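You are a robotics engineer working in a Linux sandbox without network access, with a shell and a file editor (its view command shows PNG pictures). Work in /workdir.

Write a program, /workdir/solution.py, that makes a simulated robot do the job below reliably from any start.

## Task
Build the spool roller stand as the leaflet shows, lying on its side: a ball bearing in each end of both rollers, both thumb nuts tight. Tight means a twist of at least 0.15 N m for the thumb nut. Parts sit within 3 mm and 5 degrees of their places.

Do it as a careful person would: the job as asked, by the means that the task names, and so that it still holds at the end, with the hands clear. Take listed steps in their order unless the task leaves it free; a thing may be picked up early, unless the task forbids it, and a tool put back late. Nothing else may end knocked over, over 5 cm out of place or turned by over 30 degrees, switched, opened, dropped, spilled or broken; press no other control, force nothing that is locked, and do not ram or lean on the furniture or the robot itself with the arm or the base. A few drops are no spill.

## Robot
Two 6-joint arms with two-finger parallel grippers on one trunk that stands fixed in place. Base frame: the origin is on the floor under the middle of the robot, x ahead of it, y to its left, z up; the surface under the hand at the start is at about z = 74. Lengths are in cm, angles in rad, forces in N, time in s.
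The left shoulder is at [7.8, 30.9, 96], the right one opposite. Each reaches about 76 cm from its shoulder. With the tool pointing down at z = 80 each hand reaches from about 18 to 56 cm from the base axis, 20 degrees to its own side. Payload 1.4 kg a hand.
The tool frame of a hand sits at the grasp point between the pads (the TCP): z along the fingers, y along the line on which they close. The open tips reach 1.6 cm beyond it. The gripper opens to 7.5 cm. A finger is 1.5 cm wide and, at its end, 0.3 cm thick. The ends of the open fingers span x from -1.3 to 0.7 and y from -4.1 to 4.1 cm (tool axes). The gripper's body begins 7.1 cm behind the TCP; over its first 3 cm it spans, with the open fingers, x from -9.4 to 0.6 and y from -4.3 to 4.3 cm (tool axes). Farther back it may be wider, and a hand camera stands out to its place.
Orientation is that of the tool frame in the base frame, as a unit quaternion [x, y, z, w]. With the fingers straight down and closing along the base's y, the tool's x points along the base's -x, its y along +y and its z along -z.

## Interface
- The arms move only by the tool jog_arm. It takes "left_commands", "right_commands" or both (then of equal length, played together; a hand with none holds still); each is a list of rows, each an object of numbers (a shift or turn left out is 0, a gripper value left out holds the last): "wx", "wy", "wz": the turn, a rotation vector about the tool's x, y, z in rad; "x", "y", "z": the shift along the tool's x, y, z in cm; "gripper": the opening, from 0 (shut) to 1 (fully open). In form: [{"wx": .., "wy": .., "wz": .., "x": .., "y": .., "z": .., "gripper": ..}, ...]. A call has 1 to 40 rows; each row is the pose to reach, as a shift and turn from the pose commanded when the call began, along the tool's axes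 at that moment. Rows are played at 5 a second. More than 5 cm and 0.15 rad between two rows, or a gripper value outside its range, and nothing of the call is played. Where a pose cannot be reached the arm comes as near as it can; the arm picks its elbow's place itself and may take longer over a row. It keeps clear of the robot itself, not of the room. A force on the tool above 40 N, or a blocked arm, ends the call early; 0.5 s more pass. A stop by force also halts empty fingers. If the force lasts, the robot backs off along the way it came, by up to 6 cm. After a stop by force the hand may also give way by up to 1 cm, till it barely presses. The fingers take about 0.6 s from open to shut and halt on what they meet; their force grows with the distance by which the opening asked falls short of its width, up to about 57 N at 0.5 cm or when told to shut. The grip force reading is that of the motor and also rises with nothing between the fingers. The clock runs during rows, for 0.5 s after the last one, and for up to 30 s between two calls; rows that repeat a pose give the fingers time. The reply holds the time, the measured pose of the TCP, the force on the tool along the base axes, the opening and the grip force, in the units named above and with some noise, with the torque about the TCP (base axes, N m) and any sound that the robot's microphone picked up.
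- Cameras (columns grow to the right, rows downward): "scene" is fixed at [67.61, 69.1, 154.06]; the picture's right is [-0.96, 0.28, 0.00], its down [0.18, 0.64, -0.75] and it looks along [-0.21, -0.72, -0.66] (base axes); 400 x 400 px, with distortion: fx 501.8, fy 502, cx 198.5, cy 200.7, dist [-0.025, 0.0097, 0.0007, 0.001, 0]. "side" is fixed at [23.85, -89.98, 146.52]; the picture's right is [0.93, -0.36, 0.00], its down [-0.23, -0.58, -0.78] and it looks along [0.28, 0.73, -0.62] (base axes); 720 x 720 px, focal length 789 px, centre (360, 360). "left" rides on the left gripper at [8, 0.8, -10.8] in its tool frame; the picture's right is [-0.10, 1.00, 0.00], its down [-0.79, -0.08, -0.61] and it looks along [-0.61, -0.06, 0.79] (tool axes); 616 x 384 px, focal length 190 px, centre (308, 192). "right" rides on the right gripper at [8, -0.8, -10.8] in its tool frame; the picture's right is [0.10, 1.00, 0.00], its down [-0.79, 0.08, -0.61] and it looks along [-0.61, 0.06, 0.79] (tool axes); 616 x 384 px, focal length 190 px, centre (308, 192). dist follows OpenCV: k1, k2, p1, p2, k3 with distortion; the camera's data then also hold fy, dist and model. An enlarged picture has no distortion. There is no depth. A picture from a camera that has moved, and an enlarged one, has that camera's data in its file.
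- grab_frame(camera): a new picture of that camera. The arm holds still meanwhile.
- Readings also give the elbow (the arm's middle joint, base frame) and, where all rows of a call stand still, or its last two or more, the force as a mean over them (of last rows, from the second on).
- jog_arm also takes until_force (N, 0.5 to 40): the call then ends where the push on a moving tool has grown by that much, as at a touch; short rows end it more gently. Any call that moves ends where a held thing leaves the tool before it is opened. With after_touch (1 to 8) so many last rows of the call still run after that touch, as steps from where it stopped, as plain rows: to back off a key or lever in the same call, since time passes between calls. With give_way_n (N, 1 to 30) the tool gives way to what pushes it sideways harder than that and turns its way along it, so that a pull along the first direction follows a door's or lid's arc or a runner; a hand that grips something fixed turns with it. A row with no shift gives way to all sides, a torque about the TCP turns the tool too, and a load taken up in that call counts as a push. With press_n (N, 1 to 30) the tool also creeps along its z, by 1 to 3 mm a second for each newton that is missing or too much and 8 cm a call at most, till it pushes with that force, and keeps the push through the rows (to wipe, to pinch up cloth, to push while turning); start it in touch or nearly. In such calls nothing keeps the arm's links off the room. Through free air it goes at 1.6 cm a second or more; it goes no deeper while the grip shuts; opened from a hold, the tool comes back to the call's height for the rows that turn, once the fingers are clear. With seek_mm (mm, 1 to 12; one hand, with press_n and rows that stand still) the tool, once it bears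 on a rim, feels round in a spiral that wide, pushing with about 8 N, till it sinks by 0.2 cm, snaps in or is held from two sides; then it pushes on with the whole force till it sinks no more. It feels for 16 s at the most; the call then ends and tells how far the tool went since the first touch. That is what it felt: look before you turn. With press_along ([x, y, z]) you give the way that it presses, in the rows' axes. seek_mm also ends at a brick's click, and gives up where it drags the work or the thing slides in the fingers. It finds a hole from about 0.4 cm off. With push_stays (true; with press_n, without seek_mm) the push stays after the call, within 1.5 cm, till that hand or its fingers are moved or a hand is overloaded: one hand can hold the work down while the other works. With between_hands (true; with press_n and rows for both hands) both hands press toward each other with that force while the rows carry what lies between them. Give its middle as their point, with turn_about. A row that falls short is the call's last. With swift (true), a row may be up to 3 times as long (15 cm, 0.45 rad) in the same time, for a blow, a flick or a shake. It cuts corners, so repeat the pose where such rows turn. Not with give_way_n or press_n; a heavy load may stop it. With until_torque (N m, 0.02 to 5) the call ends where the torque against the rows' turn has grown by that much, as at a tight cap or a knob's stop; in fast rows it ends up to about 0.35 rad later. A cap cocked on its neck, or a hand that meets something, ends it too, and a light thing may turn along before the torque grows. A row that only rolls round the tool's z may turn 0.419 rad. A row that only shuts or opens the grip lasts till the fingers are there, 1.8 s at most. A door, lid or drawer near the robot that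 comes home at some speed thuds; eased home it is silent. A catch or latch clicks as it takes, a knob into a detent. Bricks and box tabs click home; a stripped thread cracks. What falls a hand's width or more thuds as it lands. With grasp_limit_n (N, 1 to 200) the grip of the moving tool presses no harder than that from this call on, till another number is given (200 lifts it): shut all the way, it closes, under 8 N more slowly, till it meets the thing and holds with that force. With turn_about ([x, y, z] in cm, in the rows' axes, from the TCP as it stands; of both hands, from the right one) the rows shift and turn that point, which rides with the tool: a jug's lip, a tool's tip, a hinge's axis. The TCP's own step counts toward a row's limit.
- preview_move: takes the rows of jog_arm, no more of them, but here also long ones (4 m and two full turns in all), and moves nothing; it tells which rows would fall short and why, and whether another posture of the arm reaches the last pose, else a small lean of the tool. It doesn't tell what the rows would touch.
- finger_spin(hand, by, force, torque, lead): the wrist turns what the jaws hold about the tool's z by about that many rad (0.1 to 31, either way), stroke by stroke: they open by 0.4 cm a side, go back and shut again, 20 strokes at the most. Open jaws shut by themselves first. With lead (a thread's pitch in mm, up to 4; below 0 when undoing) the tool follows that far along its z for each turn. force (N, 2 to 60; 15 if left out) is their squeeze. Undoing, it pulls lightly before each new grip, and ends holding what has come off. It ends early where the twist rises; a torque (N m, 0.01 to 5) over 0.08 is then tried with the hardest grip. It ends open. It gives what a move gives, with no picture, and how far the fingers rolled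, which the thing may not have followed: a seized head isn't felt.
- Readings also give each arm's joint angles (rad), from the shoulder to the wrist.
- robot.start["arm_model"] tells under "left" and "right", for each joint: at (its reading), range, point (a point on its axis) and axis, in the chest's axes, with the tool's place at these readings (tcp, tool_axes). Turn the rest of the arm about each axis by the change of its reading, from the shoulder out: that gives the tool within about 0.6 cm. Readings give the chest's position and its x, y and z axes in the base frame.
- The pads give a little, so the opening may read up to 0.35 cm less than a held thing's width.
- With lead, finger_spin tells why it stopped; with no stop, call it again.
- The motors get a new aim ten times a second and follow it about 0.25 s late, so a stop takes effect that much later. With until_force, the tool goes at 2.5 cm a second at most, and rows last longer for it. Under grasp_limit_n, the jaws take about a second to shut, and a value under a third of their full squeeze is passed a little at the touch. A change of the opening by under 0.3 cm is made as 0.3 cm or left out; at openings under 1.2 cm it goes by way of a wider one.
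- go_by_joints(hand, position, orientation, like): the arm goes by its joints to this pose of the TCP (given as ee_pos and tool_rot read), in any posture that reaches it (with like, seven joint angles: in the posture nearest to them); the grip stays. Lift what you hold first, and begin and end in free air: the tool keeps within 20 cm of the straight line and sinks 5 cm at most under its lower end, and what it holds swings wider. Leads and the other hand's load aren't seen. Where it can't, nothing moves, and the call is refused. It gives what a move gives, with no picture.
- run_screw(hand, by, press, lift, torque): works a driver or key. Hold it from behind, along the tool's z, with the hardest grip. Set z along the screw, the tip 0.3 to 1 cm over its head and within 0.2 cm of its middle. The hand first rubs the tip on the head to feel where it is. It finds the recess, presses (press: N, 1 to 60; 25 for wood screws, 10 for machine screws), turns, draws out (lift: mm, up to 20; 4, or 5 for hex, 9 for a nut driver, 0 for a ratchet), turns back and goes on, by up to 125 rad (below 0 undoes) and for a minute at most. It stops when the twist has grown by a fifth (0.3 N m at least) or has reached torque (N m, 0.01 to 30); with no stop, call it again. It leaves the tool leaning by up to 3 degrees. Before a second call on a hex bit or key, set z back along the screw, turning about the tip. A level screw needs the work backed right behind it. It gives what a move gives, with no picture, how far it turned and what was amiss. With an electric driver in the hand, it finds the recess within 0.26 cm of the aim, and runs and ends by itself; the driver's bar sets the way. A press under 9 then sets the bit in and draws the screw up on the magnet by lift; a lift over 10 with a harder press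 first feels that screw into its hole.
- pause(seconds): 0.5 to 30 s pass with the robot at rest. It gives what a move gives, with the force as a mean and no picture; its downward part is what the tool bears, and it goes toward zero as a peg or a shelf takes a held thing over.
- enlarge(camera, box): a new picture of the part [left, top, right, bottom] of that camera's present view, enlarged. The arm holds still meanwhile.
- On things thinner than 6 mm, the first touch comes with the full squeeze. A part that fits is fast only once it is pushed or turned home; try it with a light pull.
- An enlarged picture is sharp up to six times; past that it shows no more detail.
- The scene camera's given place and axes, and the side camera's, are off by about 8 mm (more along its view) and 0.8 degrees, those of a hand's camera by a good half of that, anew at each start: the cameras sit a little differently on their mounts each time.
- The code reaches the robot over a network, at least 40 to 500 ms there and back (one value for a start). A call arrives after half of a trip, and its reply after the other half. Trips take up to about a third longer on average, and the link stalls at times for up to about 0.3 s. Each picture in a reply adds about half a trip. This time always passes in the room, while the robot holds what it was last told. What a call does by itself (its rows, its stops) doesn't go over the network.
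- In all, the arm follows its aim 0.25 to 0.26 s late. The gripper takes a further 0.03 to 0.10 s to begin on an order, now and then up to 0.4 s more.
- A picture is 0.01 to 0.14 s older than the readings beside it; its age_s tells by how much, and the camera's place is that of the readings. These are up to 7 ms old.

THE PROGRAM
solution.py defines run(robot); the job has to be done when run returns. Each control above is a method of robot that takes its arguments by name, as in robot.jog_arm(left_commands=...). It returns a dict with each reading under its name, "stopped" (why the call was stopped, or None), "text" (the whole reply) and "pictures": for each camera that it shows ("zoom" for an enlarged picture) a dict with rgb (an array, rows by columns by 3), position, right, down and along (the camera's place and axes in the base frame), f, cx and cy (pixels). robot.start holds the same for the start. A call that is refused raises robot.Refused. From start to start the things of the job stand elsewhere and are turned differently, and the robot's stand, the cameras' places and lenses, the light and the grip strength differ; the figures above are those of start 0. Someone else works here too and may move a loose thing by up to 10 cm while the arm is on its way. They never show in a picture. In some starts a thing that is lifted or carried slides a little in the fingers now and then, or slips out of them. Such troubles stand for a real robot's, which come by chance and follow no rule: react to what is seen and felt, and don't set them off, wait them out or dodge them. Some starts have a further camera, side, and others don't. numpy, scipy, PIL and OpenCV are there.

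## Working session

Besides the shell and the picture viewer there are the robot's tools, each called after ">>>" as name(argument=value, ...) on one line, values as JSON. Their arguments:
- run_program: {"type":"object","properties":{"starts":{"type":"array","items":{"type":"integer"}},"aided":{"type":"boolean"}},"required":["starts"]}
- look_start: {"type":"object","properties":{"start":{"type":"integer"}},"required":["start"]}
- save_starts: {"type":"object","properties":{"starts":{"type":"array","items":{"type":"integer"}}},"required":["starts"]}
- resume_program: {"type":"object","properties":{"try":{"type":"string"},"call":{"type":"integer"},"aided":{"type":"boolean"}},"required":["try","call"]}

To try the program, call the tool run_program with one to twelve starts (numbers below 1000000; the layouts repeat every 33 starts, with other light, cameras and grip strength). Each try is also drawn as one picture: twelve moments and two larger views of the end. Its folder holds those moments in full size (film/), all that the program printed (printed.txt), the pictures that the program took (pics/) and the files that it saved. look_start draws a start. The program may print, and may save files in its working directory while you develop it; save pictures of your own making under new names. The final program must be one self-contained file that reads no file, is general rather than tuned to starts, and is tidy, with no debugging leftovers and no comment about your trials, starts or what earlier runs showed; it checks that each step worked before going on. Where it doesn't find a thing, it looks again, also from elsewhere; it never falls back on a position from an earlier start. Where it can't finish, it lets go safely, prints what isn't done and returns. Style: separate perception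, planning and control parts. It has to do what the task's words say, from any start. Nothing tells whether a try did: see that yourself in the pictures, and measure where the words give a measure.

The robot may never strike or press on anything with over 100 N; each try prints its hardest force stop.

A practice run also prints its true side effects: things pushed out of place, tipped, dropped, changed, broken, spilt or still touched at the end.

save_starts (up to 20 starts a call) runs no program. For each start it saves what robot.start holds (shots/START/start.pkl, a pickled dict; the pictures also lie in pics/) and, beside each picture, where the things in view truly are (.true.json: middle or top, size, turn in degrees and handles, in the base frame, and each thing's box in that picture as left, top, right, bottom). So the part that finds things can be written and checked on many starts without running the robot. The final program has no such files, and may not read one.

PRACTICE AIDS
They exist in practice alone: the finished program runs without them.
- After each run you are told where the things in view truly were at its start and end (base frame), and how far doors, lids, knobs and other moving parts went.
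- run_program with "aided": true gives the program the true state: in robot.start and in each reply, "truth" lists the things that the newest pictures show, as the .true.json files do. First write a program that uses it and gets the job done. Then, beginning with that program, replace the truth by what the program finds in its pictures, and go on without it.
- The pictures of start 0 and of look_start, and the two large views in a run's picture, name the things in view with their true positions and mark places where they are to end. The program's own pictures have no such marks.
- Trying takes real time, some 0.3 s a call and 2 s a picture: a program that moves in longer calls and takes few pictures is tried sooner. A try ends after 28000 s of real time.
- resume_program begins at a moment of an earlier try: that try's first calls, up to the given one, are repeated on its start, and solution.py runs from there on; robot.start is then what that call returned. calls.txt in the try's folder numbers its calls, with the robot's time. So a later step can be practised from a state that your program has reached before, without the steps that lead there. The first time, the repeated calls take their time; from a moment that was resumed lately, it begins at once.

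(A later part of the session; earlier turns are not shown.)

```bash
cd /workdir && cat src/e_eye.py src/f_plan.py
```

```text
# ======================================================================================
# Perception: colours, the bare bench, and the hand cameras
# ======================================================================================

def colour_masks(picture):
    red, green, blue = np.moveaxis(cv2.GaussianBlur(picture.rgb, (0, 0), 0.6), -1, 0) + 1e-3
    green, blue = green / red, blue / red
    seal = ((green < 0.76) & (blue > 0.42 + 0.4 * (green - 0.7)) & (blue > 0.1 + 0.6 * green) & (red > 0.35)).astype(np.uint8)
    return {"wood": (green > 0.62) & (green < 0.8) & (blue > 0.26) & (blue < 0.5) & (red > 0.3),
            "orange": (green < 0.59) & (blue < 0.23) & (red > 0.5),
            "red": cv2.dilate(seal, np.ones((3, 3), np.uint8)) > 0,
            "blue": (blue > 1.4) & (blue * red > 0.2),
            "pale": (blue > 0.52) & (blue < 1.1) & (red > 0.55),
            "dark": (red < 0.45) & (blue > 0.42) & (blue < 1.3)}


def along_axis(bottom, top, aside=0.0):
    return np.linspace(bottom, top, 6)[:, None] * UP + [0, aside, 0]


@dataclass
class Look:
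    """How a part shows in a wide picture; the points of all but plates are laid out for an eye at +x."""
    colour: str
    core: np.ndarray              # points that have the colour
    beside: np.ndarray            # points that mostly have not
    ground: np.ndarray            # points on the bench around it
    bare: float                   # the share of them that has to be wood
    spread: float


PLATE_LOOK = Look("orange", rectangle(6.6, 1.7, 0.8, 0.1, 1.0)[0], rectangle(8.5, 3.7, 0.4, 0.1, 1.0)[0],
                  rectangle(9.5, 5.0, 0, 0.1, 2.0)[0], 0.45, 7.5)
LOOKS = {
    AXLE_PLATE: PLATE_LOOK,
    SIDE_PLATE: PLATE_LOOK,
    BRACE: Look("blue", along_axis(1.5, 8.5), circle(4.5, 5.0, count=12)[0], circle(6.5, 0, count=16)[0], 0.3, 3.5),
    ROLLER: Look("pale", np.vstack([along_axis(0.5, 6, -0.9), along_axis(0.5, 6, 0.9), circle(1.6, 7.4, count=6)[0]]),
                 np.vstack([along_axis(0.5, 7.4, -2.7), along_axis(0.5, 7.4, 2.7), [(2.9, 0, 0), (-3.2, 0, 7.4)] * 2]),
                 circle(3.0, 0, count=16)[0], 0.4, 2.0),
    NUT: Look("dark", circle(0.9, 0.9, count=8)[0], circle(2.4, 0.6, count=12)[0], circle(2.8, 0, count=16)[0], 0.55, 1.5),
    BEARING: Look("red", circle(0.78, 0.7, count=10)[0], circle(1.7, 0.7, count=10)[0], circle(5.0, 0, count=16)[0], 0.3, 1.5),
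}
BENCH_X, BENCH_Y = np.arange(12, 88, 0.25), np.arange(-80, 80, 0.25)


def bench_grid(stride=1):
    x, y = np.meshgrid(BENCH_X[::stride], BENCH_Y[::stride], indexing="ij")
    return np.stack([x, y, np.full_like(x, BENCH)], -1)


def mask_at(picture, mask, points):
    column, row = np.moveaxis(np.clip(np.round(picture.project(points)).astype(int), 0, picture.size - 1), -1, 0)
    return mask[row, column]


def coloured_share(picture, mask, points):
    """For each row of points: the share of the visible ones that have the colour, and the share that is visible."""
    seen = picture.sees(points.reshape(-1, 3)).reshape(points.shape[:-1])
    return (mask_at(picture, mask, points) & seen).sum(-1) / np.maximum(seen.sum(-1), 1), seen.mean(-1)


def sightings(picture, masks, shape, rest):
    """Rough poses at which the colours of the picture suggest this part, the likeliest first."""
    look, plate = LOOKS[shape], isinstance(shape, Plate)
    mask = masks[look.colour]
    cells = bench_grid(1 if look.spread < 2 else 2).reshape(-1, 3) + rest * UP
    away = picture.pose[:3, 3] - cells
    cells = cells[(np.linalg.norm(away, axis=1) < 52) & (unit(away)[:, 2] > 0.5)]
    probes = cells[:, None] + (circle(1.7, 0.8, count=4)[0] if plate else look.core[::3])
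    cells = cells[mask_at(picture, mask, probes).mean(1) > 0.6]
    cells = cells[picture.sees(cells + look.core.mean(0))]
    away = picture.pose[:3, 3] - cells
    found = []
    for yaws in np.arange(0, np.pi, 10 * DEG)[:, None] if plate else [np.arctan2(away[:, 1], away[:, 0])]:
        if not len(cells):
            break
        turns = Rotation.from_rotvec(np.broadcast_to(yaws, len(cells))[:, None] * UP).as_matrix()
        inside, visible = coloured_share(picture, mask, cells[:, None] + look.core @ np.swapaxes(turns, 1, 2))
        likely = (inside > 0.75) & (visible > 0.55)
        places, turns = cells[likely], turns[likely]
        outside, _ = coloured_share(picture, mask, places[:, None] + look.beside @ np.swapaxes(turns, 1, 2))
        wood, _ = coloured_share(picture, masks["wood"], places[:, None] + look.ground @ np.swapaxes(turns, 1, 2) - rest * UP)
        scores = inside[likely] - outside + 0.2 * visible[likely]
        keep = (scores > 0.75) & (outside < 0.35) & (wood > look.bare)
        found += zip(scores[keep], poses(places[keep], turns[keep]))
    kept = []
    for _, where in sorted(found, key=lambda entry: -entry[0]):
        if all(norm(where[:3, 3] - other[:3, 3]) > 1.5 * look.spread for other in kept):
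            kept.append(where)
    return kept


class BenchMap:
    """Where the bench has been seen bare, on a grid of half centimetres."""
    SPACING = 0.5

    def __init__(self):
        self.cells = bench_grid(2)
        self.bare = np.zeros(self.cells.shape[:2], bool)

    def take_in(self, picture):
        cells = self.cells.reshape(-1, 3)
        steep = unit(picture.pose[:3, 3] - cells)[:, 2] > 0.4
        wood = cv2.erode(colour_masks(picture)["wood"].astype(np.uint8), np.ones((2, 2), np.uint8)) > 0
        self.bare |= (steep & mask_at(picture, wood, cells) & picture.sees(cells)).reshape(self.bare.shape)

    def index(self, points):
        steps = np.round((np.asarray(points)[..., :2] - self.cells[0, 0, :2]) / self.SPACING).astype(int)
        return tuple(np.moveaxis(np.clip(steps, 0, np.array(self.bare.shape) - 1), -1, 0))

    def distances(self, mask):
        """For each cell, how far it is to the nearest one outside the mask."""
        return cv2.distanceTransform(mask.astype(np.uint8), cv2.DIST_L2, 5) * self.SPACING

    def vacate(self, shape, where):
        """The part that stood here has been taken off the bare bench."""
        local = apply(inv(where), self.cells)[..., :2]
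        self.bare |= np.all(np.abs(local) < np.abs(shape.skin()).max(0)[:2] + 1.0, axis=-1)

    def clutter(self):
        """Points on top of whatever covers the bench: low if it is narrow, and rising if it is wide."""
        behind_edge = np.cumsum(self.bare, axis=0) > 6
        depth = self.distances(~self.bare)
        covered = (behind_edge & (depth > 0.6))[::2, ::2]
        heights = np.where(depth < 3.5, 2.3, np.minimum(1.8 * depth + 1, 28))[::2, ::2]
        return self.cells[::2, ::2][covered] + heights[covered][:, None] * UP


def tool_reading(reply, hand):
    return pose(reply[hand + "_ee_pos"], Rotation.from_quat(reply[hand + "_tool_rot"]).as_matrix())


class Eye:
    """The camera of one hand; what it sees goes into the belief."""

    def __init__(self, robot, hand, belief):
        self.robot, self.hand, self.belief = robot, hand, belief
        first = robot.start["pictures"][hand]
        self.gains = colour_gains(first["rgb"])
        self.frame = Picture(first, self.gains)
        self.mount = inv(tool_reading(robot.start, hand)) @ self.frame.pose

    def aim(self, picture, tool=None):
        """Gives a picture the camera's pose and the gripper that hides a part of it."""
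        tool = self.belief.tool(self.hand) if tool is None else tool
        picture.pose = tool @ self.mount
        picture.blockers = [s.grown(0.2).moved(tool) for s in gripper_solids(self.belief.openings[self.hand])]
        return picture

    def snap(self, points=None, margin=1.0):
        """A new picture, enlarged as far as it still holds these points with a margin."""
        if points is None:
            return self.aim(Picture(self.robot.grab_frame(camera=self.hand)["pictures"][self.hand], self.gains))
        frame = self.aim(self.frame)
        pixels = np.clip(frame.project(points), 0, frame.size)
        border = margin * frame.f / norm(points.mean(0) - frame.pose[:3, 3])
        low, high = pixels.min(0) - border, pixels.max(0) + border
        half = frame.size / 2 * np.clip(((high - low) / frame.size).max(), 1 / 6, 0.98)
        middle = np.clip((low + high) / 2, half, frame.size - half)
        box = [float(edge) for edge in np.r_[middle - half, middle + half]]
        return self.aim(Picture(self.robot.enlarge(camera=self.hand, box=box)["pictures"]["zoom"], self.gains))

    def calibrate(self):
        """Finds how the camera truly sits on the hand; the bench has to be behind the fingers."""
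        opening = self.belief.openings[self.hand]
        tips = np.array([(0, side * (opening / 2 + 1), z) for side in (-1, 1) for z in (1.6, -3.5)])
        mount = locate_camera(self.snap(apply(self.belief.tool(self.hand), tips), 1.5), self.mount, opening)
        if mount is not None:
            self.mount = mount
        return mount is not None

    def blockers(self, without=None, with_load=True, tool=None):
        solids = [s for t in self.belief.things if t is not without for s in t.shape.solids_at(t.pose, 0.15)]
        other = OTHER[self.hand]
        solids += [s.grown(0.4).moved(self.belief.tool(other)) for s in gripper_solids(self.belief.openings[other])]
        load = self.belief.loads[self.hand]
        if load and with_load:
            solids += load.shape.solids_at((self.belief.tool(self.hand) if tool is None else tool) @ load.pose, 0.25)
        return solids

    def share_in_view(self, thing, tool=None):
        """How much of the thing's outline neither the picture's border nor anything else cuts off."""
        frame = self.aim(self.frame, tool)
        edges = thing.shape.edges(apply(inv(thing.pose), frame.pose[:3, 3]))
        seen = frame.sees(apply(thing.pose, edges.points), self.blockers(thing, tool=tool))
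        return float(seen @ edges.weights / max(edges.weights.sum(), 1e-9))

    def close_up(self, thing):
        _, doubt = self.belief.expectation(self.hand, thing)
        return self.snap(apply(thing.pose, thing.shape.skin()), 0.6 + min(2.5 * np.sqrt(np.diag(doubt)[:3].max()), 4))

    def examine(self, thing, pictures):
        """Fits the thing in these pictures, leaving the belief as it is."""
        pictures = [self.aim(picture) for picture in pictures]
        _, doubt = self.belief.expectation(self.hand, thing)
        return find_shape(thing.shape, pictures, thing.pose, doubt, self.blockers(thing))

    def locate(self, thing, pictures=None):
        """Looks at the thing and corrects the belief; tells whether it was there."""
        fit = self.examine(thing, pictures or [self.close_up(thing)])
        return fit.good() and self.belief.correct(self.hand, thing, fit)

    def load_close_up(self):
        load = self.belief.loads[self.hand]
        return self.snap(apply(self.belief.tool(self.hand) @ load.pose, load.shape.skin()), 1.0)

    def locate_load(self, doubt, pictures=None):
        """Measures how the part sits in the fingers; doubt is given in the tool's axes."""
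        load = self.belief.loads[self.hand]
        pictures = [self.aim(picture) for picture in pictures or [self.load_close_up()]]
        tool = self.belief.tool(self.hand)
        to_part = carried(load.pose[:3, 3] - FINGERTIPS, load.pose[:3, :3])
        doubt = to_part @ doubt @ to_part.T
        if not load.shape.symmetry:
            doubt[5], doubt[:, 5], doubt[5, 5] = 0, 0, 1e-8
        fit = find_shape(load.shape, pictures, tool @ load.pose, doubt, self.blockers(with_load=False))
        if fit.good():
            load.pose = inv(tool) @ fit.pose
        return fit.good()


# ======================================================================================
# Planning: ways to hold each part
# ======================================================================================

FULL_OPENING = 7.5
POINTING_DOWN = np.diag([-1.0, 1.0, -1.0])
JOINT_MARGIN = 0.04


class Trouble(Exception):
    """A step did not work out."""


def tool_rotation(course, tilt=0.0, roll=0.0):
    """Fingers down and the camera behind them, then tilted forward along the course and rolled sideways."""
    return rot_z(course) @ rot([0, -tilt, 0]) @ POINTING_DOWN @ rot([roll, 0, 0])


@dataclass
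class Hold:
    """The tool's pose in a part's axes, the part's width between the pads, and the opening to come with."""
    tool: np.ndarray
    width: float
    opening: float
    cost: float


def pinch(point, course, tilt, width, spare, roll=0.0, cost=0.0):
    """A hold whose fingertips come down to the level of this point, on both sides of it."""
    rotation = tool_rotation(course, tilt, roll)
    contact = np.array([0.05 + 0.5 * tilt, 0, 1.6])
    place = np.asarray(point) + UP * (0.55 - contact[0]) * np.sin(tilt) - rotation @ contact
    return Hold(pose(place, rotation), width, min(width + spare, FULL_OPENING), cost)


def tilted(point, course, width, spare, best, most=45):
    """Holds at all tilts; those near the best one, in degrees, cost least."""
    return [pinch(point, course, tilt * DEG, width, spare, cost=((tilt - best) / 22) ** 2)
            for tilt in range(0, most + 1, 5)]


def side_plate_holds():
    holds = []
    for along, tilt, roll in itertools.product((0, -5.8, 5.8), (0, 10, 20, 30, 40), (0, -6, 6, -11, 11, -15, 15)):
        cost = ((tilt - 10) / 22) ** 2 + abs(along) / 2 + abs(roll) / 2
        holds.append(pinch((along, 0, -0.25), 0, tilt * DEG, Plate.width, 1.8, roll * DEG, cost))
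    return holds


HOLDS = {
    AXLE_PLATE: [hold for course in np.arange(0, 360, 15) * DEG for hold in tilted((Plate.pitch, 0, 7.0), course, 0.8, 2.6, 10)],
    SIDE_PLATE: side_plate_holds(),
    BRACE: tilted((0, 0, 6.4), np.pi / 2, Brace.width, 1.8, 15),
    ROLLER: tilted((0, 0, 6.5), 0, 2 * Roller.flange_radius, 1.8, 15),
    BEARING: tilted((0, 0, 0.12), 0, 2 * Bearing.radius, 1.6, 10, 40),
    NUT: tilted((0, 0, 0.25), 0, 2 * Nut.radius, 1.6, 0, 40),
}


def nut_tool(place, course, tilt):
    """The tool's pose for turning the nut whose underside is at this place."""
    return pinch(place + 0.5 * UP, course, tilt, 0, 0).tool


def steadying_holds(end):
    """Holds on one end of the side plate that lean away from the other end, in the stand's axes."""
    return tilted((end * 6.3, 0, 8.3), np.pi * (end > 0), Plate.width, 1.8, 50, 65)[6:]


@dataclass
class Sweep:
    """How a hand turns a nut: the tool's tilt, and the courses at which a stroke begins and ends."""
    hand: str
    tilt: float
    first: float
    last: float

    @property
    def span(self):
        return self.first - self.last


def equivalents(shape, where):
    """All poses in which the part would look the same."""
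    step = shape.symmetry or 15 * DEG
    return np.array([where @ pose(rotation=rot_z(turn)) for turn in np.arange(0, 2 * np.pi - 1e-6, step)])


# ======================================================================================
# Planning: reach, clearance and paths
# ======================================================================================

class Planner:
    """Chooses holds, places and paths from what is believed."""
    TRAVEL_LEVEL = BENCH + 12.5       # no part on the bench reaches up to here
    RUN_IN = 0.9
    BACK_OFF = np.array([0.011, 0, 0, 0, 0.03, 0.04])

    def __init__(self, belief, bench):
        self.belief, self.bench = belief, bench

    def obstacles(self, without=()):
        """Points on the known parts, and points on whatever else covers the bench."""
        parts = [apply(t.pose, t.shape.skin()) for t in self.belief.things if t not in without]
        return np.vstack(parts + [np.zeros((0, 3))]), self.bench.clutter()

    @staticmethod
    def clearance(tool, opening, obstacles):
        """The gaps that the fingers leave, and that the rest of the hand leaves."""
        parts, clutter = (apply(inv(tool), p[np.linalg.norm(p - tool[:3, 3], axis=1) < 34]) for p in obstacles)
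        fingers = gripper_solids(opening)[:-1]
        near = parts[np.linalg.norm(parts, axis=1) < 14]
        finger_gap = min(solid.distance(near).min(initial=9.0) for solid in fingers)
        everything = np.vstack([parts, clutter])
        hand_gap = min(min(solid.distance(everything).min(initial=9.0), apply(tool, solid.skin)[:, 2].min() - BENCH)
                       for solid in (GRIPPER_BODY, HAND_CAMERA, WRIST))
        return finger_gap, hand_gap

    def reach_costs(self, hand, tools, rises):
        """What each of these tool poses costs in posture, when the tool has to be that much higher too."""
        costs = 0.0
        for rise in rises:
            joints, room = self.belief.joints_for(hand, pose(UP * rise) @ tools)
            elbow = np.clip(np.abs(joints[..., 2] - 1.7) - 0.8, 0, None)
            awkward = 4 * np.clip(0.2 - room, 0, None) + 0.15 * joints[..., 5] ** 2 + 2 * elbow
            costs = np.maximum(costs, np.where(room > JOINT_MARGIN, awkward, np.inf))
        return costs

    def best_of(self, tools, costs, opening, obstacles):
        """The cheapest of these tool poses once clearance is counted in, as its cost and index."""
        best = np.inf, 0
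        for index in np.argsort(costs):
            if costs[index] >= best[0]:
                break
            finger_gap, hand_gap = self.clearance(tools[index], opening, obstacles)
            if finger_gap > 0.05 and hand_gap > 0.3:
                best = min(best, (costs[index] + 2 * max(0.8 - finger_gap, 0) + max(2 - hand_gap, 0), index))
        return best

    def best_pose(self, hand, shape, where, tool, opening, rises, obstacles):
        """The best of the poses that look like where, for a part that is held so; gives its cost too."""
        choices = equivalents(shape, where)
        tools = choices @ tool
        cost, index = self.best_of(tools, self.reach_costs(hand, tools, rises), opening, obstacles)
        return cost, choices[index]

    def transfer(self, thing, goal, rises, holds=None, hands=HANDS):
        """The best hand and hold to take the thing to the goal; the hold is given in the thing's present axes."""
        obstacles = self.obstacles([thing])
        holds = HOLDS[thing.shape] if holds is None else holds
        grips = np.array([hold.tool for hold in holds])[:, None]
        starts = equivalents(thing.shape, thing.pose)
        picks, places = starts @ grips, equivalents(thing.shape, goal) @ grips
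        best = np.inf, None, None
        for hand in hands:
            pick_costs, place_costs = self.reach_costs(hand, picks, (0, 3)), self.reach_costs(hand, places, rises)
            bounds = pick_costs.min(1) + place_costs.min(1) + [hold.cost for hold in holds]
            for k in np.argsort(bounds):
                if bounds[k] >= best[0]:
                    break
                hold = holds[k]
                pick_cost, index = self.best_of(picks[k], pick_costs[k], hold.opening, obstacles)
                place_cost, _ = self.best_of(places[k], place_costs[k], hold.width + 0.7, obstacles)
                if pick_cost + place_cost + hold.cost < best[0]:
                    best = pick_cost + place_cost + hold.cost, hand, replace(hold, tool=inv(thing.pose) @ picks[k, index])
        return best

    @staticmethod
    def gap_between(tools, openings):
        """The room that two hands leave between them."""
        solids = [[s.moved(tool) for s in gripper_solids(opening) + [HAND_CAMERA, WRIST]]
                  for tool, opening in zip(tools, openings)]
        skins = [np.vstack([solid.skin for solid in hand]) for hand in solids]
        return min(solid.distance(skin).min() for hand, skin in zip(solids, skins[::-1]) for solid in hand)

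    def sweep(self, hand, place, tilts, most, partner=None):
        """The best stroke, of at most that angle, for a nut at this place; partner is the other tool's pose."""
        obstacles = self.obstacles()
        step = 10 * DEG
        courses = self.belief.chains[hand].bearing(place) + step * np.arange(-11, 12)
        best = np.inf, None
        for tilt in tilts:
            tools = np.array([nut_tool(place, course, tilt) for course in courses])
            costs = self.reach_costs(hand, tools, (-0.7, 2.5))
            for k in np.flatnonzero(np.isfinite(costs)):
                gap = self.clearance(tools[k], 2 * Nut.radius + 1.2, obstacles)[1]
                if partner is not None:
                    gap = min(gap, self.gap_between((tools[k], partner), (4.0, Plate.width)) - 1.2)
                costs[k] += max(2 - gap, 0) if gap > 0.3 else np.inf
            for count in range(2, round(most / step) + 1):
                means = np.convolve(costs, np.ones(count + 1) / (count + 1), "valid")
                cost = means.min() + most / (count * step) - 1 + tilt ** 2
                if cost < best[0]:
                    best = cost, Sweep(hand, tilt, courses[means.argmin() + count], courses[means.argmin()])
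        return best

    def teamwork(self, stand, end):
        """How one hand steadies the stand while the other tightens the nut at this end: cost, hold and sweep."""
        place = apply(stand, (end * Plate.pitch, 0, Nut.seat))
        holds = steadying_holds(-end)
        tools = stand @ np.array([hold.tool for hold in holds])
        hand = "left" if place[1] > stand[1, 3] else "right"
        costs = self.reach_costs(OTHER[hand], tools, (0, 3)) + [hold.cost for hold in holds]
        cost, index = self.best_of(tools, costs, holds[0].opening, self.obstacles())
        if np.isinf(cost):
            return cost, None, None
        extra, sweep = self.sweep(hand, place, np.arange(0, 41, 10) * DEG, 60 * DEG, tools[index])
        return cost + extra, holds[index], sweep

    def arc(self, hand, start, centre, angle, step, sink=0.0):
        """Joints that turn the tool clockwise about the vertical through a point while it sinks; and its last pose."""
        shares = np.linspace(0, 1, int(abs(angle) / step) + 2)[1:]
        tools = np.array([pose(centre - UP * sink * s, rot_z(-angle * s)) @ pose(-centre) @ start for s in shares])
        return self.eased(hand, tools), tools[-1]

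    def eased(self, hand, targets):
        """Joints for these poses, each tilted outward and drawn inward as far as it takes to reach it."""
        chain = self.belief.chains[hand]
        joints, room = self.belief.joints_for(hand, targets)
        for tilt in np.arange(2, 60, 2) * DEG:
            short = np.flatnonzero(room < JOINT_MARGIN / 2)
            if not len(short):
                return joints
            outward = radial(chain.bearing(targets[short, :3, 3]))
            turns = Rotation.from_rotvec(np.cross(outward, UP) * tilt).as_matrix()
            places = targets[short, :3, 3] - outward * max(tilt - 20 * DEG, 0) * 20
            joints[short], room[short] = self.belief.joints_for(hand, poses(places, turns @ targets[short, :3, :3]))
        raise Trouble(f"the {hand} hand cannot reach {targets[-1, :3, 3].round(1)}")

    def line(self, hand, target, step, start=None):
        """Joints along a straight line, in steps of about that many cm."""
        start = self.belief.tool(hand) if start is None else start
        change = difference(start, target)
        count = int(np.ceil(max(norm(change[:3]) / step, norm(change[3:]) / min(0.08 * step, 0.11), 1e-3)))
        return self.eased(hand, np.array([stepped(start, change * k / count) for k in range(1, count + 1)]))

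    def lifted(self, hand, tool):
        """The same pose, raised till the hand and its load pass over everything."""
        points = [FINGERS[1][0].skin, HAND_CAMERA.skin]
        load = self.belief.loads[hand]
        if load:
            points.append(apply(load.pose, load.shape.skin()))
        return shifted(tool, UP * max(0.0, self.TRAVEL_LEVEL - apply(tool, np.vstack(points))[:, 2].min()))

    def route(self, hand, target):
        """Joints along a path that rises, swings across and comes straight down on the target."""
        start = self.belief.tool(hand)
        rise = self.line(hand, self.lifted(hand, start), 1.8)
        gate = shifted(target, UP * self.RUN_IN)
        above = self.lifted(hand, gate)
        descent = np.vstack([self.eased(hand, above[None]), self.line(hand, gate, 1.8, above)])
        shares = np.linspace(0, 1, 200)[:, None]
        joints = rise[-1] + (descent[0] - rise[-1]) * shares
        tools = self.belief.tool(hand, joints)
        spans = np.array([difference(a, b) for a, b in itertools.pairwise(tools)])
        length = np.maximum(np.linalg.norm(spans[:, :3], axis=1) / 3.2, np.linalg.norm(spans[:, 3:], axis=1) / 0.11)
        count = int(np.ceil(1.25 * length.sum())) + 1
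        phases = np.linspace(0, 1, count + 1)[1:]
        picked = np.searchsorted(np.cumsum(length), (phases - 0.25 * np.sin(2 * np.pi * phases) / (2 * np.pi)) * length.sum())
        swing = self.eased(hand, np.array([self.lifted(hand, tool) for tool in tools[np.minimum(picked, 199)]]))
        return np.vstack([rise, swing, descent, self.run_in(hand, self.eased(hand, target[None])[0], self.BACK_OFF)])

    def run_in(self, hand, goal, back_off):
        """The last stretch to a goal, on which each joint moves the same way every time and so takes up its play."""
        gate = self.eased(hand, shifted(self.belief.tool(hand, goal), UP * self.RUN_IN)[None])[0]
        drops, sides = np.array([[1, 1, 1, 0.8, 0.55, 0.3, 0.1, 0], [1, 1, 1, 0.6, 0.25, 0, 0, 0]])[..., None]
        return goal + (gate - goal) * drops - back_off * sides

    def correction(self, hand, target, point):
        """A hop that brings a point on the tool to where the target has it, sparing the sticky wrist if it can."""
        joints = self.belief.joints[hand]
        change = self.eased(hand, target[None])[0] - joints
        if np.abs(change[4:]).max() > 0.009:
            return self.run_in(hand, joints + change, self.BACK_OFF)
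        tool, motion = self.belief.chains[hand].motion(joints)
        effect = np.diag([1, 1, 1, 3, 3, 3]) @ carried(tool[:3, :3] @ point, np.eye(3)) @ motion
        change[:4] += np.linalg.lstsq(effect[:, :4], effect[:, 4:] @ change[4:], rcond=None)[0]
        change[4:] = 0
        return self.run_in(hand, joints + change, self.BACK_OFF * [1, 0, 0, 0, 0, 0])
```

```bash
cd /workdir && cat src/g_arm.py src/h_job.py src/i_hands.py
```

```text
# ======================================================================================
# Control: one arm and its gripper
# ======================================================================================

class Arm:
    """Plays paths of joint angles, leading each joint by what its friction held it back at the last arrival."""
    ROW_KEYS = ("x", "y", "z", "wx", "wy", "wz")
    ROWS_PER_CALL = 40

    def __init__(self, robot, hand, belief):
        self.robot, self.hand, self.belief = robot, hand, belief
        self.chain = belief.chains[hand]
        self.command = tool_reading(robot.start, hand)
        self.lead = self.lag = np.array([0.001, 0.003, 0.006, -0.011, 0.006, 0.01])
        self.reply = robot.start

    @property
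    def joints(self):
        return self.belief.joints[self.hand]

    @property
    def width(self):
        return self.belief.openings[self.hand]

    def take_reply(self, reply):
        self.reply = reply
        self.belief.arm_moved(self.hand, self.chain.inverse(tool_reading(reply, self.hand), self.joints)[0])
        self.belief.openings[self.hand] = float(reply[self.hand + "_width"])

    def send(self, commands, opening=None, **options):
        """Plays commanded poses; tells whether all of them were played."""
        commands = self.in_small_steps(commands)
        for first in range(0, len(commands), self.ROWS_PER_CALL):
            chunk = commands[first:first + self.ROWS_PER_CALL]
            rows = [dict(zip(self.ROW_KEYS, map(float, difference(self.command, c)))) for c in chunk]
            if opening is not None:
                rows = [dict(row, gripper=float(np.clip(opening / FULL_OPENING, 0, 1))) for row in rows]
            self.take_reply(self.robot.jog_arm(**{self.hand + "_commands": rows}, **options))
            if self.reply["stopped"] or "out of reach" in self.reply["text"]:
                self.command = tool_reading(self.reply, self.hand)
                return False
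            self.command = chunk[-1]
        return True

    def in_small_steps(self, commands):
        result = []
        for before, after in itertools.pairwise([self.command, *commands]):
            change = difference(before, after)
            count = int(max(norm(change[:3]) / 4.6, norm(change[3:]) / 0.14)) + 1
            result += [blend(before, after, k / count) for k in range(1, count + 1)]
        return result

    def follow(self, path, lead, opening=None, settle=1, **options):
        aims = np.clip(np.vstack([path] + [path[-1:]] * settle) + lead, self.chain.low + 0.002, self.chain.high - 0.002)
        return self.send(list(self.chain.forward(aims)), opening, **options)

    def arrive(self, path, opening=None, gain=1.0):
        """Follows a path that ends in free air, and learns how far the joints stay behind."""
        if not self.follow(path, self.lead, opening):
            return False
        self.lag = self.lead + path[-1] - self.joints
        if np.abs(self.lag).max() > 0.05:
            self.command, self.lag = self.chain.forward(self.joints + self.lead), self.lead
            return False
        self.lead = self.lead + (self.lag - self.lead) * [gain, gain, gain, gain, 1, 1]
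        return True

    def grip(self, opening, rows=4):
        """Moves the fingers alone."""
        return self.send([self.command] * rows, opening)


# ======================================================================================
# The job: finding the parts
# ======================================================================================

NEEDED = {AXLE_PLATE: 1, SIDE_PLATE: 1, BRACE: 1, ROLLER: 2, NUT: 2, BEARING: 4}


class Cell:
    """Both hands with their eyes, and the small moves that every step is made of."""

    def __init__(self, robot):
        self.belief = Belief(robot.start)
        self.bench = BenchMap()
        self.planner = Planner(self.belief, self.bench)
        self.arms = {hand: Arm(robot, hand, self.belief) for hand in HANDS}
        self.eyes = {hand: Eye(robot, hand, self.belief) for hand in HANDS}

    def tool(self, hand):
        return self.belief.tool(hand)

    def travel(self, hand, target, opening=None):
        for _ in range(3):
            if self.arms[hand].arrive(self.planner.route(hand, target), opening):
                return
        raise Trouble(f"the {hand} arm did not get to its place")

    def nudge(self, hand, target, point=FINGERTIPS, gain=1.0):
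        if not self.arms[hand].arrive(self.planner.correction(hand, target, point), gain=gain):
            raise Trouble(f"the {hand} arm was held up")

    def slide(self, hand, target, step=1.0, opening=None, start=None, **options):
        arm = self.arms[hand]
        return arm.follow(self.planner.line(hand, target, step, start), arm.lag, opening, **options)

    def park(self, hand):
        side = SIDES[hand]
        place = pose((25, side * 46, 97), tool_rotation(side * 30 * DEG, 10 * DEG))
        if norm(self.tool(hand)[:3, 3] - place[:3, 3]) > 3:
            self.travel(hand, place)


class Scout:
    """Looks over the bench for parts."""
    VIEWS = (((36, 24, 95), 0, 8), ((40, 4, 94), -25, 12), ((44, 14, 93), -50, 25), ((50, 28, 93), 5, 28),
             ((38, 38, 94), 45, 5), ((34, 10, 92), 30, 0))      # place, course and tilt of the left hand

    def __init__(self, cell):
        self.cell, self.belief = cell, cell.belief
        self.votes = {}

    def survey(self, hand):
        eye, side, calibrated = self.cell.eyes[hand], SIDES[hand], False
        for (x, y, z), course, tilt in self.VIEWS:
            self.cell.travel(hand, pose((x, side * y, z), tool_rotation(side * course * DEG, tilt * DEG)))
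            calibrated = calibrated or eye.calibrate()
            if calibrated:
                self.look_around(hand)

    def look_around(self, hand):
        eye = self.cell.eyes[hand]
        picture = eye.snap()
        masks = colour_masks(picture)
        for shape in NEEDED:
            for thing in self.belief.all(shape):
                if eye.share_in_view(thing) > 0.7:
                    self.votes[thing] = self.votes.get(thing, 0) + (1 if eye.locate(thing, [picture]) else -1)
            for where in sightings(eye.aim(picture), masks, shape, shape.rests[0]):
                self.check(eye, shape, where, picture)
        self.cell.bench.take_in(eye.aim(picture))

    def check(self, eye, shape, where, picture):
        """Takes a sighting into the belief if a close-up bears it out."""
        if any(norm(t.place[:2] - where[:2, 3]) < APPEARANCE[shape][3] + 0.5 for t in self.belief.things
               if APPEARANCE[t.shape][0] == APPEARANCE[shape][0]):
            return
        thing = self.belief.add(shape, where, 1.0, 0.15 if isinstance(shape, Plate) else 2.0)
        if eye.examine(thing, [picture]).good(0.55, 10):
            zoom = eye.snap(apply(where, (AXLE_PLATE if isinstance(shape, Plate) else shape).skin()), 2.0)
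            fit = eye.examine(thing, [zoom])
            if fit.good(0.7) and self.axles_agree(eye, thing, fit, zoom) and self.belief.correct(eye.hand, thing, fit):
                self.votes[thing] = 1
                return
        self.belief.remove(thing)

    def axles_agree(self, eye, thing, fit, picture):
        """The two plates look alike but for the tips of the axles."""
        if not isinstance(thing.shape, Plate):
            return True
        tips = fit_shape(AXLE_PLATE, [picture], fit.pose, doubt_of([0.2] * 3, [0.03] * 3), 0.5, eye.blockers(thing))
        if thing.shape is AXLE_PLATE:
            return tips.good(0.55, 15, "steel")
        return len(tips.matches("steel")) > 25 and not tips.good(0.4, 1, "steel")


# ======================================================================================
# The job: taking a part and fitting it
# ======================================================================================

GRIP_DOUBT = doubt_of(0.3, 0.04, 0.3, 0.01, 0.1, 0.01)


@dataclass
class Seat:
    """Where a part belongs on the stand, and how far above that it first touches and is let go."""
    shape: Shape
    pose: np.ndarray
    entry: float
    release: float

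    @property
    def span(self):
        return {SIDE_PLATE: 5.2, BRACE: 1.5}.get(self.shape, 0.0)

    @property
    def tolerance(self):
        return 0.07 if self.span else 0.11

    @property
    def slack(self):
        return 0.7 if self.shape is BEARING else 0.4


def seated(shape, x, z, entry, release):
    return Seat(shape, pose((x, 0, z)), entry - z, release)


def squared(in_hand):
    """Flat pads centre a part between them and take its roll away."""
    axis = in_hand[:3, 2]
    result = pose(in_hand[:3, 3], turn_between(axis, axis * [1, 0, 1]) @ in_hand[:3, :3])
    return result


class Fitter:
    """Takes parts and puts them on the stand."""

    def __init__(self, cell, stand):
        self.cell, self.belief, self.planner, self.stand = cell, cell.belief, cell.planner, stand

    def pick(self, hand, thing, hold):
        cell, arm, eye = self.cell, self.cell.arms[hand], self.cell.eyes[hand]
        rise = max(thing.shape.height + 3.2 - hold.tool[2, 3], 2.5)
        cell.travel(hand, shifted(thing.pose @ hold.tool, UP * rise), hold.opening)
        self.belief.loosen(thing, 0.2, 0.02)
        if not eye.locate(thing):
            raise Trouble(f"the {thing.shape.name} is not where it was")
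        cell.nudge(hand, shifted(thing.pose @ hold.tool, UP * (rise - 0.9)))
        cell.slide(hand, shifted(cell.tool(hand), UP * ((thing.pose @ hold.tool)[2, 3] - cell.tool(hand)[2, 3])), 0.5)
        self.belief.loosen(thing, 0.05, 0.01)
        if not eye.locate(thing):
            raise Trouble(f"the {thing.shape.name} is not between the fingers")
        print("   pick miss", difference(thing.pose @ hold.tool, cell.tool(hand)) * [10, 10, 10, 57, 57, 57])
        in_hand = inv(cell.tool(hand)) @ thing.pose
        arm.grip(hold.width + 0.2, 2)
        arm.grip(0, 4)
        print("   width", arm.width, arm.reply[hand + "_gripper_force"])
        if not -0.45 < arm.width - hold.width < 0.25:
            raise Trouble(f"the fingers missed the {thing.shape.name}")
        in_hand = squared(in_hand)
        middle = in_hand[:3, 3] + in_hand[:3, 2] * ((FINGERTIPS - in_hand[:3, 3]) @ in_hand[:3, 2])
        self.belief.loads[hand] = Load(thing.shape, shifted(in_hand, middle * [0, -1, 0]), arm.width)
        self.belief.remove(thing)
        cell.slide(hand, shifted(cell.tool(hand), UP * 3.0), 0.5)
        self.belief.arm_pushed(hand)
        if not eye.locate_load(GRIP_DOUBT):
            raise Trouble(f"the {thing.shape.name} is not in the fingers")

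    def measure(self, hand, seat):
        """Looks at the stand and the part in the fingers."""
        eye, load = self.cell.eyes[hand], self.belief.loads[hand]
        near = np.vstack([apply(self.cell.tool(hand) @ load.pose, load.shape.skin()),
                          apply(self.stand.pose @ seat.pose, UP * (seat.entry - 1.5))])
        pictures = [eye.close_up(self.stand), eye.snap(near, 0.8)]
        if not eye.locate_load(GRIP_DOUBT, pictures[1:]):
            raise Trouble(f"the {load.shape.name} is not in the fingers")
        if not eye.locate(self.stand, pictures):
            raise Trouble("the stand is not where it was")
        print("   offset", self.offset(hand, seat) * [10, 10, 10, 57, 57, 57], self.cell.arms[hand].lead * 1e3)

    def offset(self, hand, seat):
        return difference(self.stand.pose @ seat.pose, self.cell.tool(hand) @ self.belief.loads[hand].pose)

    def above(self, hand, seat, rise):
        return self.stand.pose @ shifted(seat.pose, UP * rise) @ inv(self.belief.loads[hand].pose)

    def miss(self, hand, seat):
        """How far the part's worst point is beside its way down."""
        offset = self.offset(hand, seat)
        return np.hypot(offset[0], abs(offset[1]) + abs(offset[5]) * seat.span)

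    def approach(self, hand, seat):
        """Brings the part over its seat, by way of a place from which the side plate does not hide the stand."""
        self.belief.loosen(self.stand, 0.2, 0.02)
        if seat.shape is SIDE_PLATE:
            target = self.above(hand, seat, seat.entry + 2.0)
            ahead, aside = unit(target[:3, :2].T * [1, 1, 0]) * [[-1], [1]]
            views = np.array([shifted(target, ahead * a + aside * b) for a in (0, 2, 4) for b in (-8, -6.5, 6.5, 8)])
            costs = 0.1 * self.planner.reach_costs(hand, views, (0,)) + 0.01 * np.linalg.norm(views - target, axis=(1, 2))
            costs -= [self.cell.eyes[hand].share_in_view(self.stand, view) for view in views]
            print(costs)
            self.cell.travel(hand, views[costs.argmin()])
            self.measure(hand, seat)
        self.cell.travel(hand, self.above(hand, seat, seat.entry + 1.5))
        self.measure(hand, seat)

    def line_up(self, hand, seat):
        for count in range(1, 6):
            point = self.belief.loads[hand].pose[:3, 3]
            self.cell.nudge(hand, self.above(hand, seat, seat.entry + 0.4), point, 1 / count)
            self.measure(hand, seat)
            if self.miss(hand, seat) < seat.tolerance:
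                return

    def lower(self, hand, seat, start, first, last, step):
        """Moves the part along the vertical through a pose of the tool, from one height over its seat to another."""
        level = (inv(self.stand.pose @ seat.pose) @ start @ self.belief.loads[hand].pose)[2, 3]
        self.cell.slide(hand, shifted(start, UP * (last - level)), step, start=shifted(start, UP * (first - level)))
        print("   lowered", last, self.offset(hand, seat) * [10, 10, 10, 57, 57, 57], self.cell.arms[hand].reply[hand + "_force"])

    def sinks_to(self, hand, seat, rise):
        """Whether the part has got down to this height over its seat; a look decides if the readings cannot."""
        if self.offset(hand, seat)[2] - rise > 0.12:
            self.belief.arm_pushed(hand)
            self.belief.loosen(self.stand, 0.1, 0.01)
            self.measure(hand, seat)
        return self.offset(hand, seat)[2] - rise < 0.4

    def insert(self, hand, seat):
        self.approach(hand, seat)
        for _ in range(4):
            self.line_up(hand, seat)
            start, level = self.cell.tool(hand), self.offset(hand, seat)[2]
            inside = max(seat.entry - 0.75, seat.release)
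            self.lower(hand, seat, start, level, inside, 0.14)
            level = inside
            if self.sinks_to(hand, seat, inside):
                if inside - seat.release > 2:
                    self.lower(hand, seat, start, level, seat.release + 1.2, 0.5)
                    level = seat.release + 1.2
                if level > seat.release:
                    self.lower(hand, seat, start, level, seat.release, 0.14)
                    level = seat.release
                self.belief.arm_pushed(hand)
                self.belief.loosen(self.stand, 0.1, 0.01)
                self.measure(hand, seat)
                if self.offset(hand, seat)[2] < seat.release + seat.slack:
                    return
            self.lower(hand, seat, start, level, seat.entry + 1.3, 0.4)
            self.belief.loosen(self.stand, 0.2, 0.02)
            self.measure(hand, seat)
        raise Trouble(f"the {seat.shape.name} does not go in")

    def let_go(self, hand):
        arm, load = self.cell.arms[hand], self.belief.loads[hand]
        arm.grip(load.width + 0.5, 3)
        arm.grip(load.width + 1.0, 2)
        self.belief.loads[hand] = None
        self.belief.arm_pushed(hand)

    def plan(self, things, seat):
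        goal = self.stand.pose @ shifted(seat.pose, UP * seat.release)
        rises = (0, seat.entry - seat.release + 2.5)
        cost, hand, hold, thing = min((self.planner.transfer(t, goal, rises) + (t,) for t in things), key=lambda p: p[0])
        print("   plan", seat.shape.name, round(cost, 2), hand, hold and round(angle_between(hold.tool[:3, 2], -UP) / DEG))
        return hand, hold, thing

    def turned_seat(self, hand, seat):
        load = self.belief.loads[hand]
        goal = self.stand.pose @ shifted(seat.pose, UP * seat.release)
        rises = (0, seat.entry - seat.release + 2.5)
        cost, goal = self.planner.best_pose(hand, seat.shape, goal, inv(load.pose), load.width + 1.0, rises, self.planner.obstacles())
        print("   place cost", cost)
        return replace(seat, pose=shifted(inv(self.stand.pose) @ goal, -UP * seat.release))

    def record(self, seat):
        self.stand.shape = Stand(getattr(self.stand.shape, "parts", []) + [(seat.shape, seat.pose)])
```

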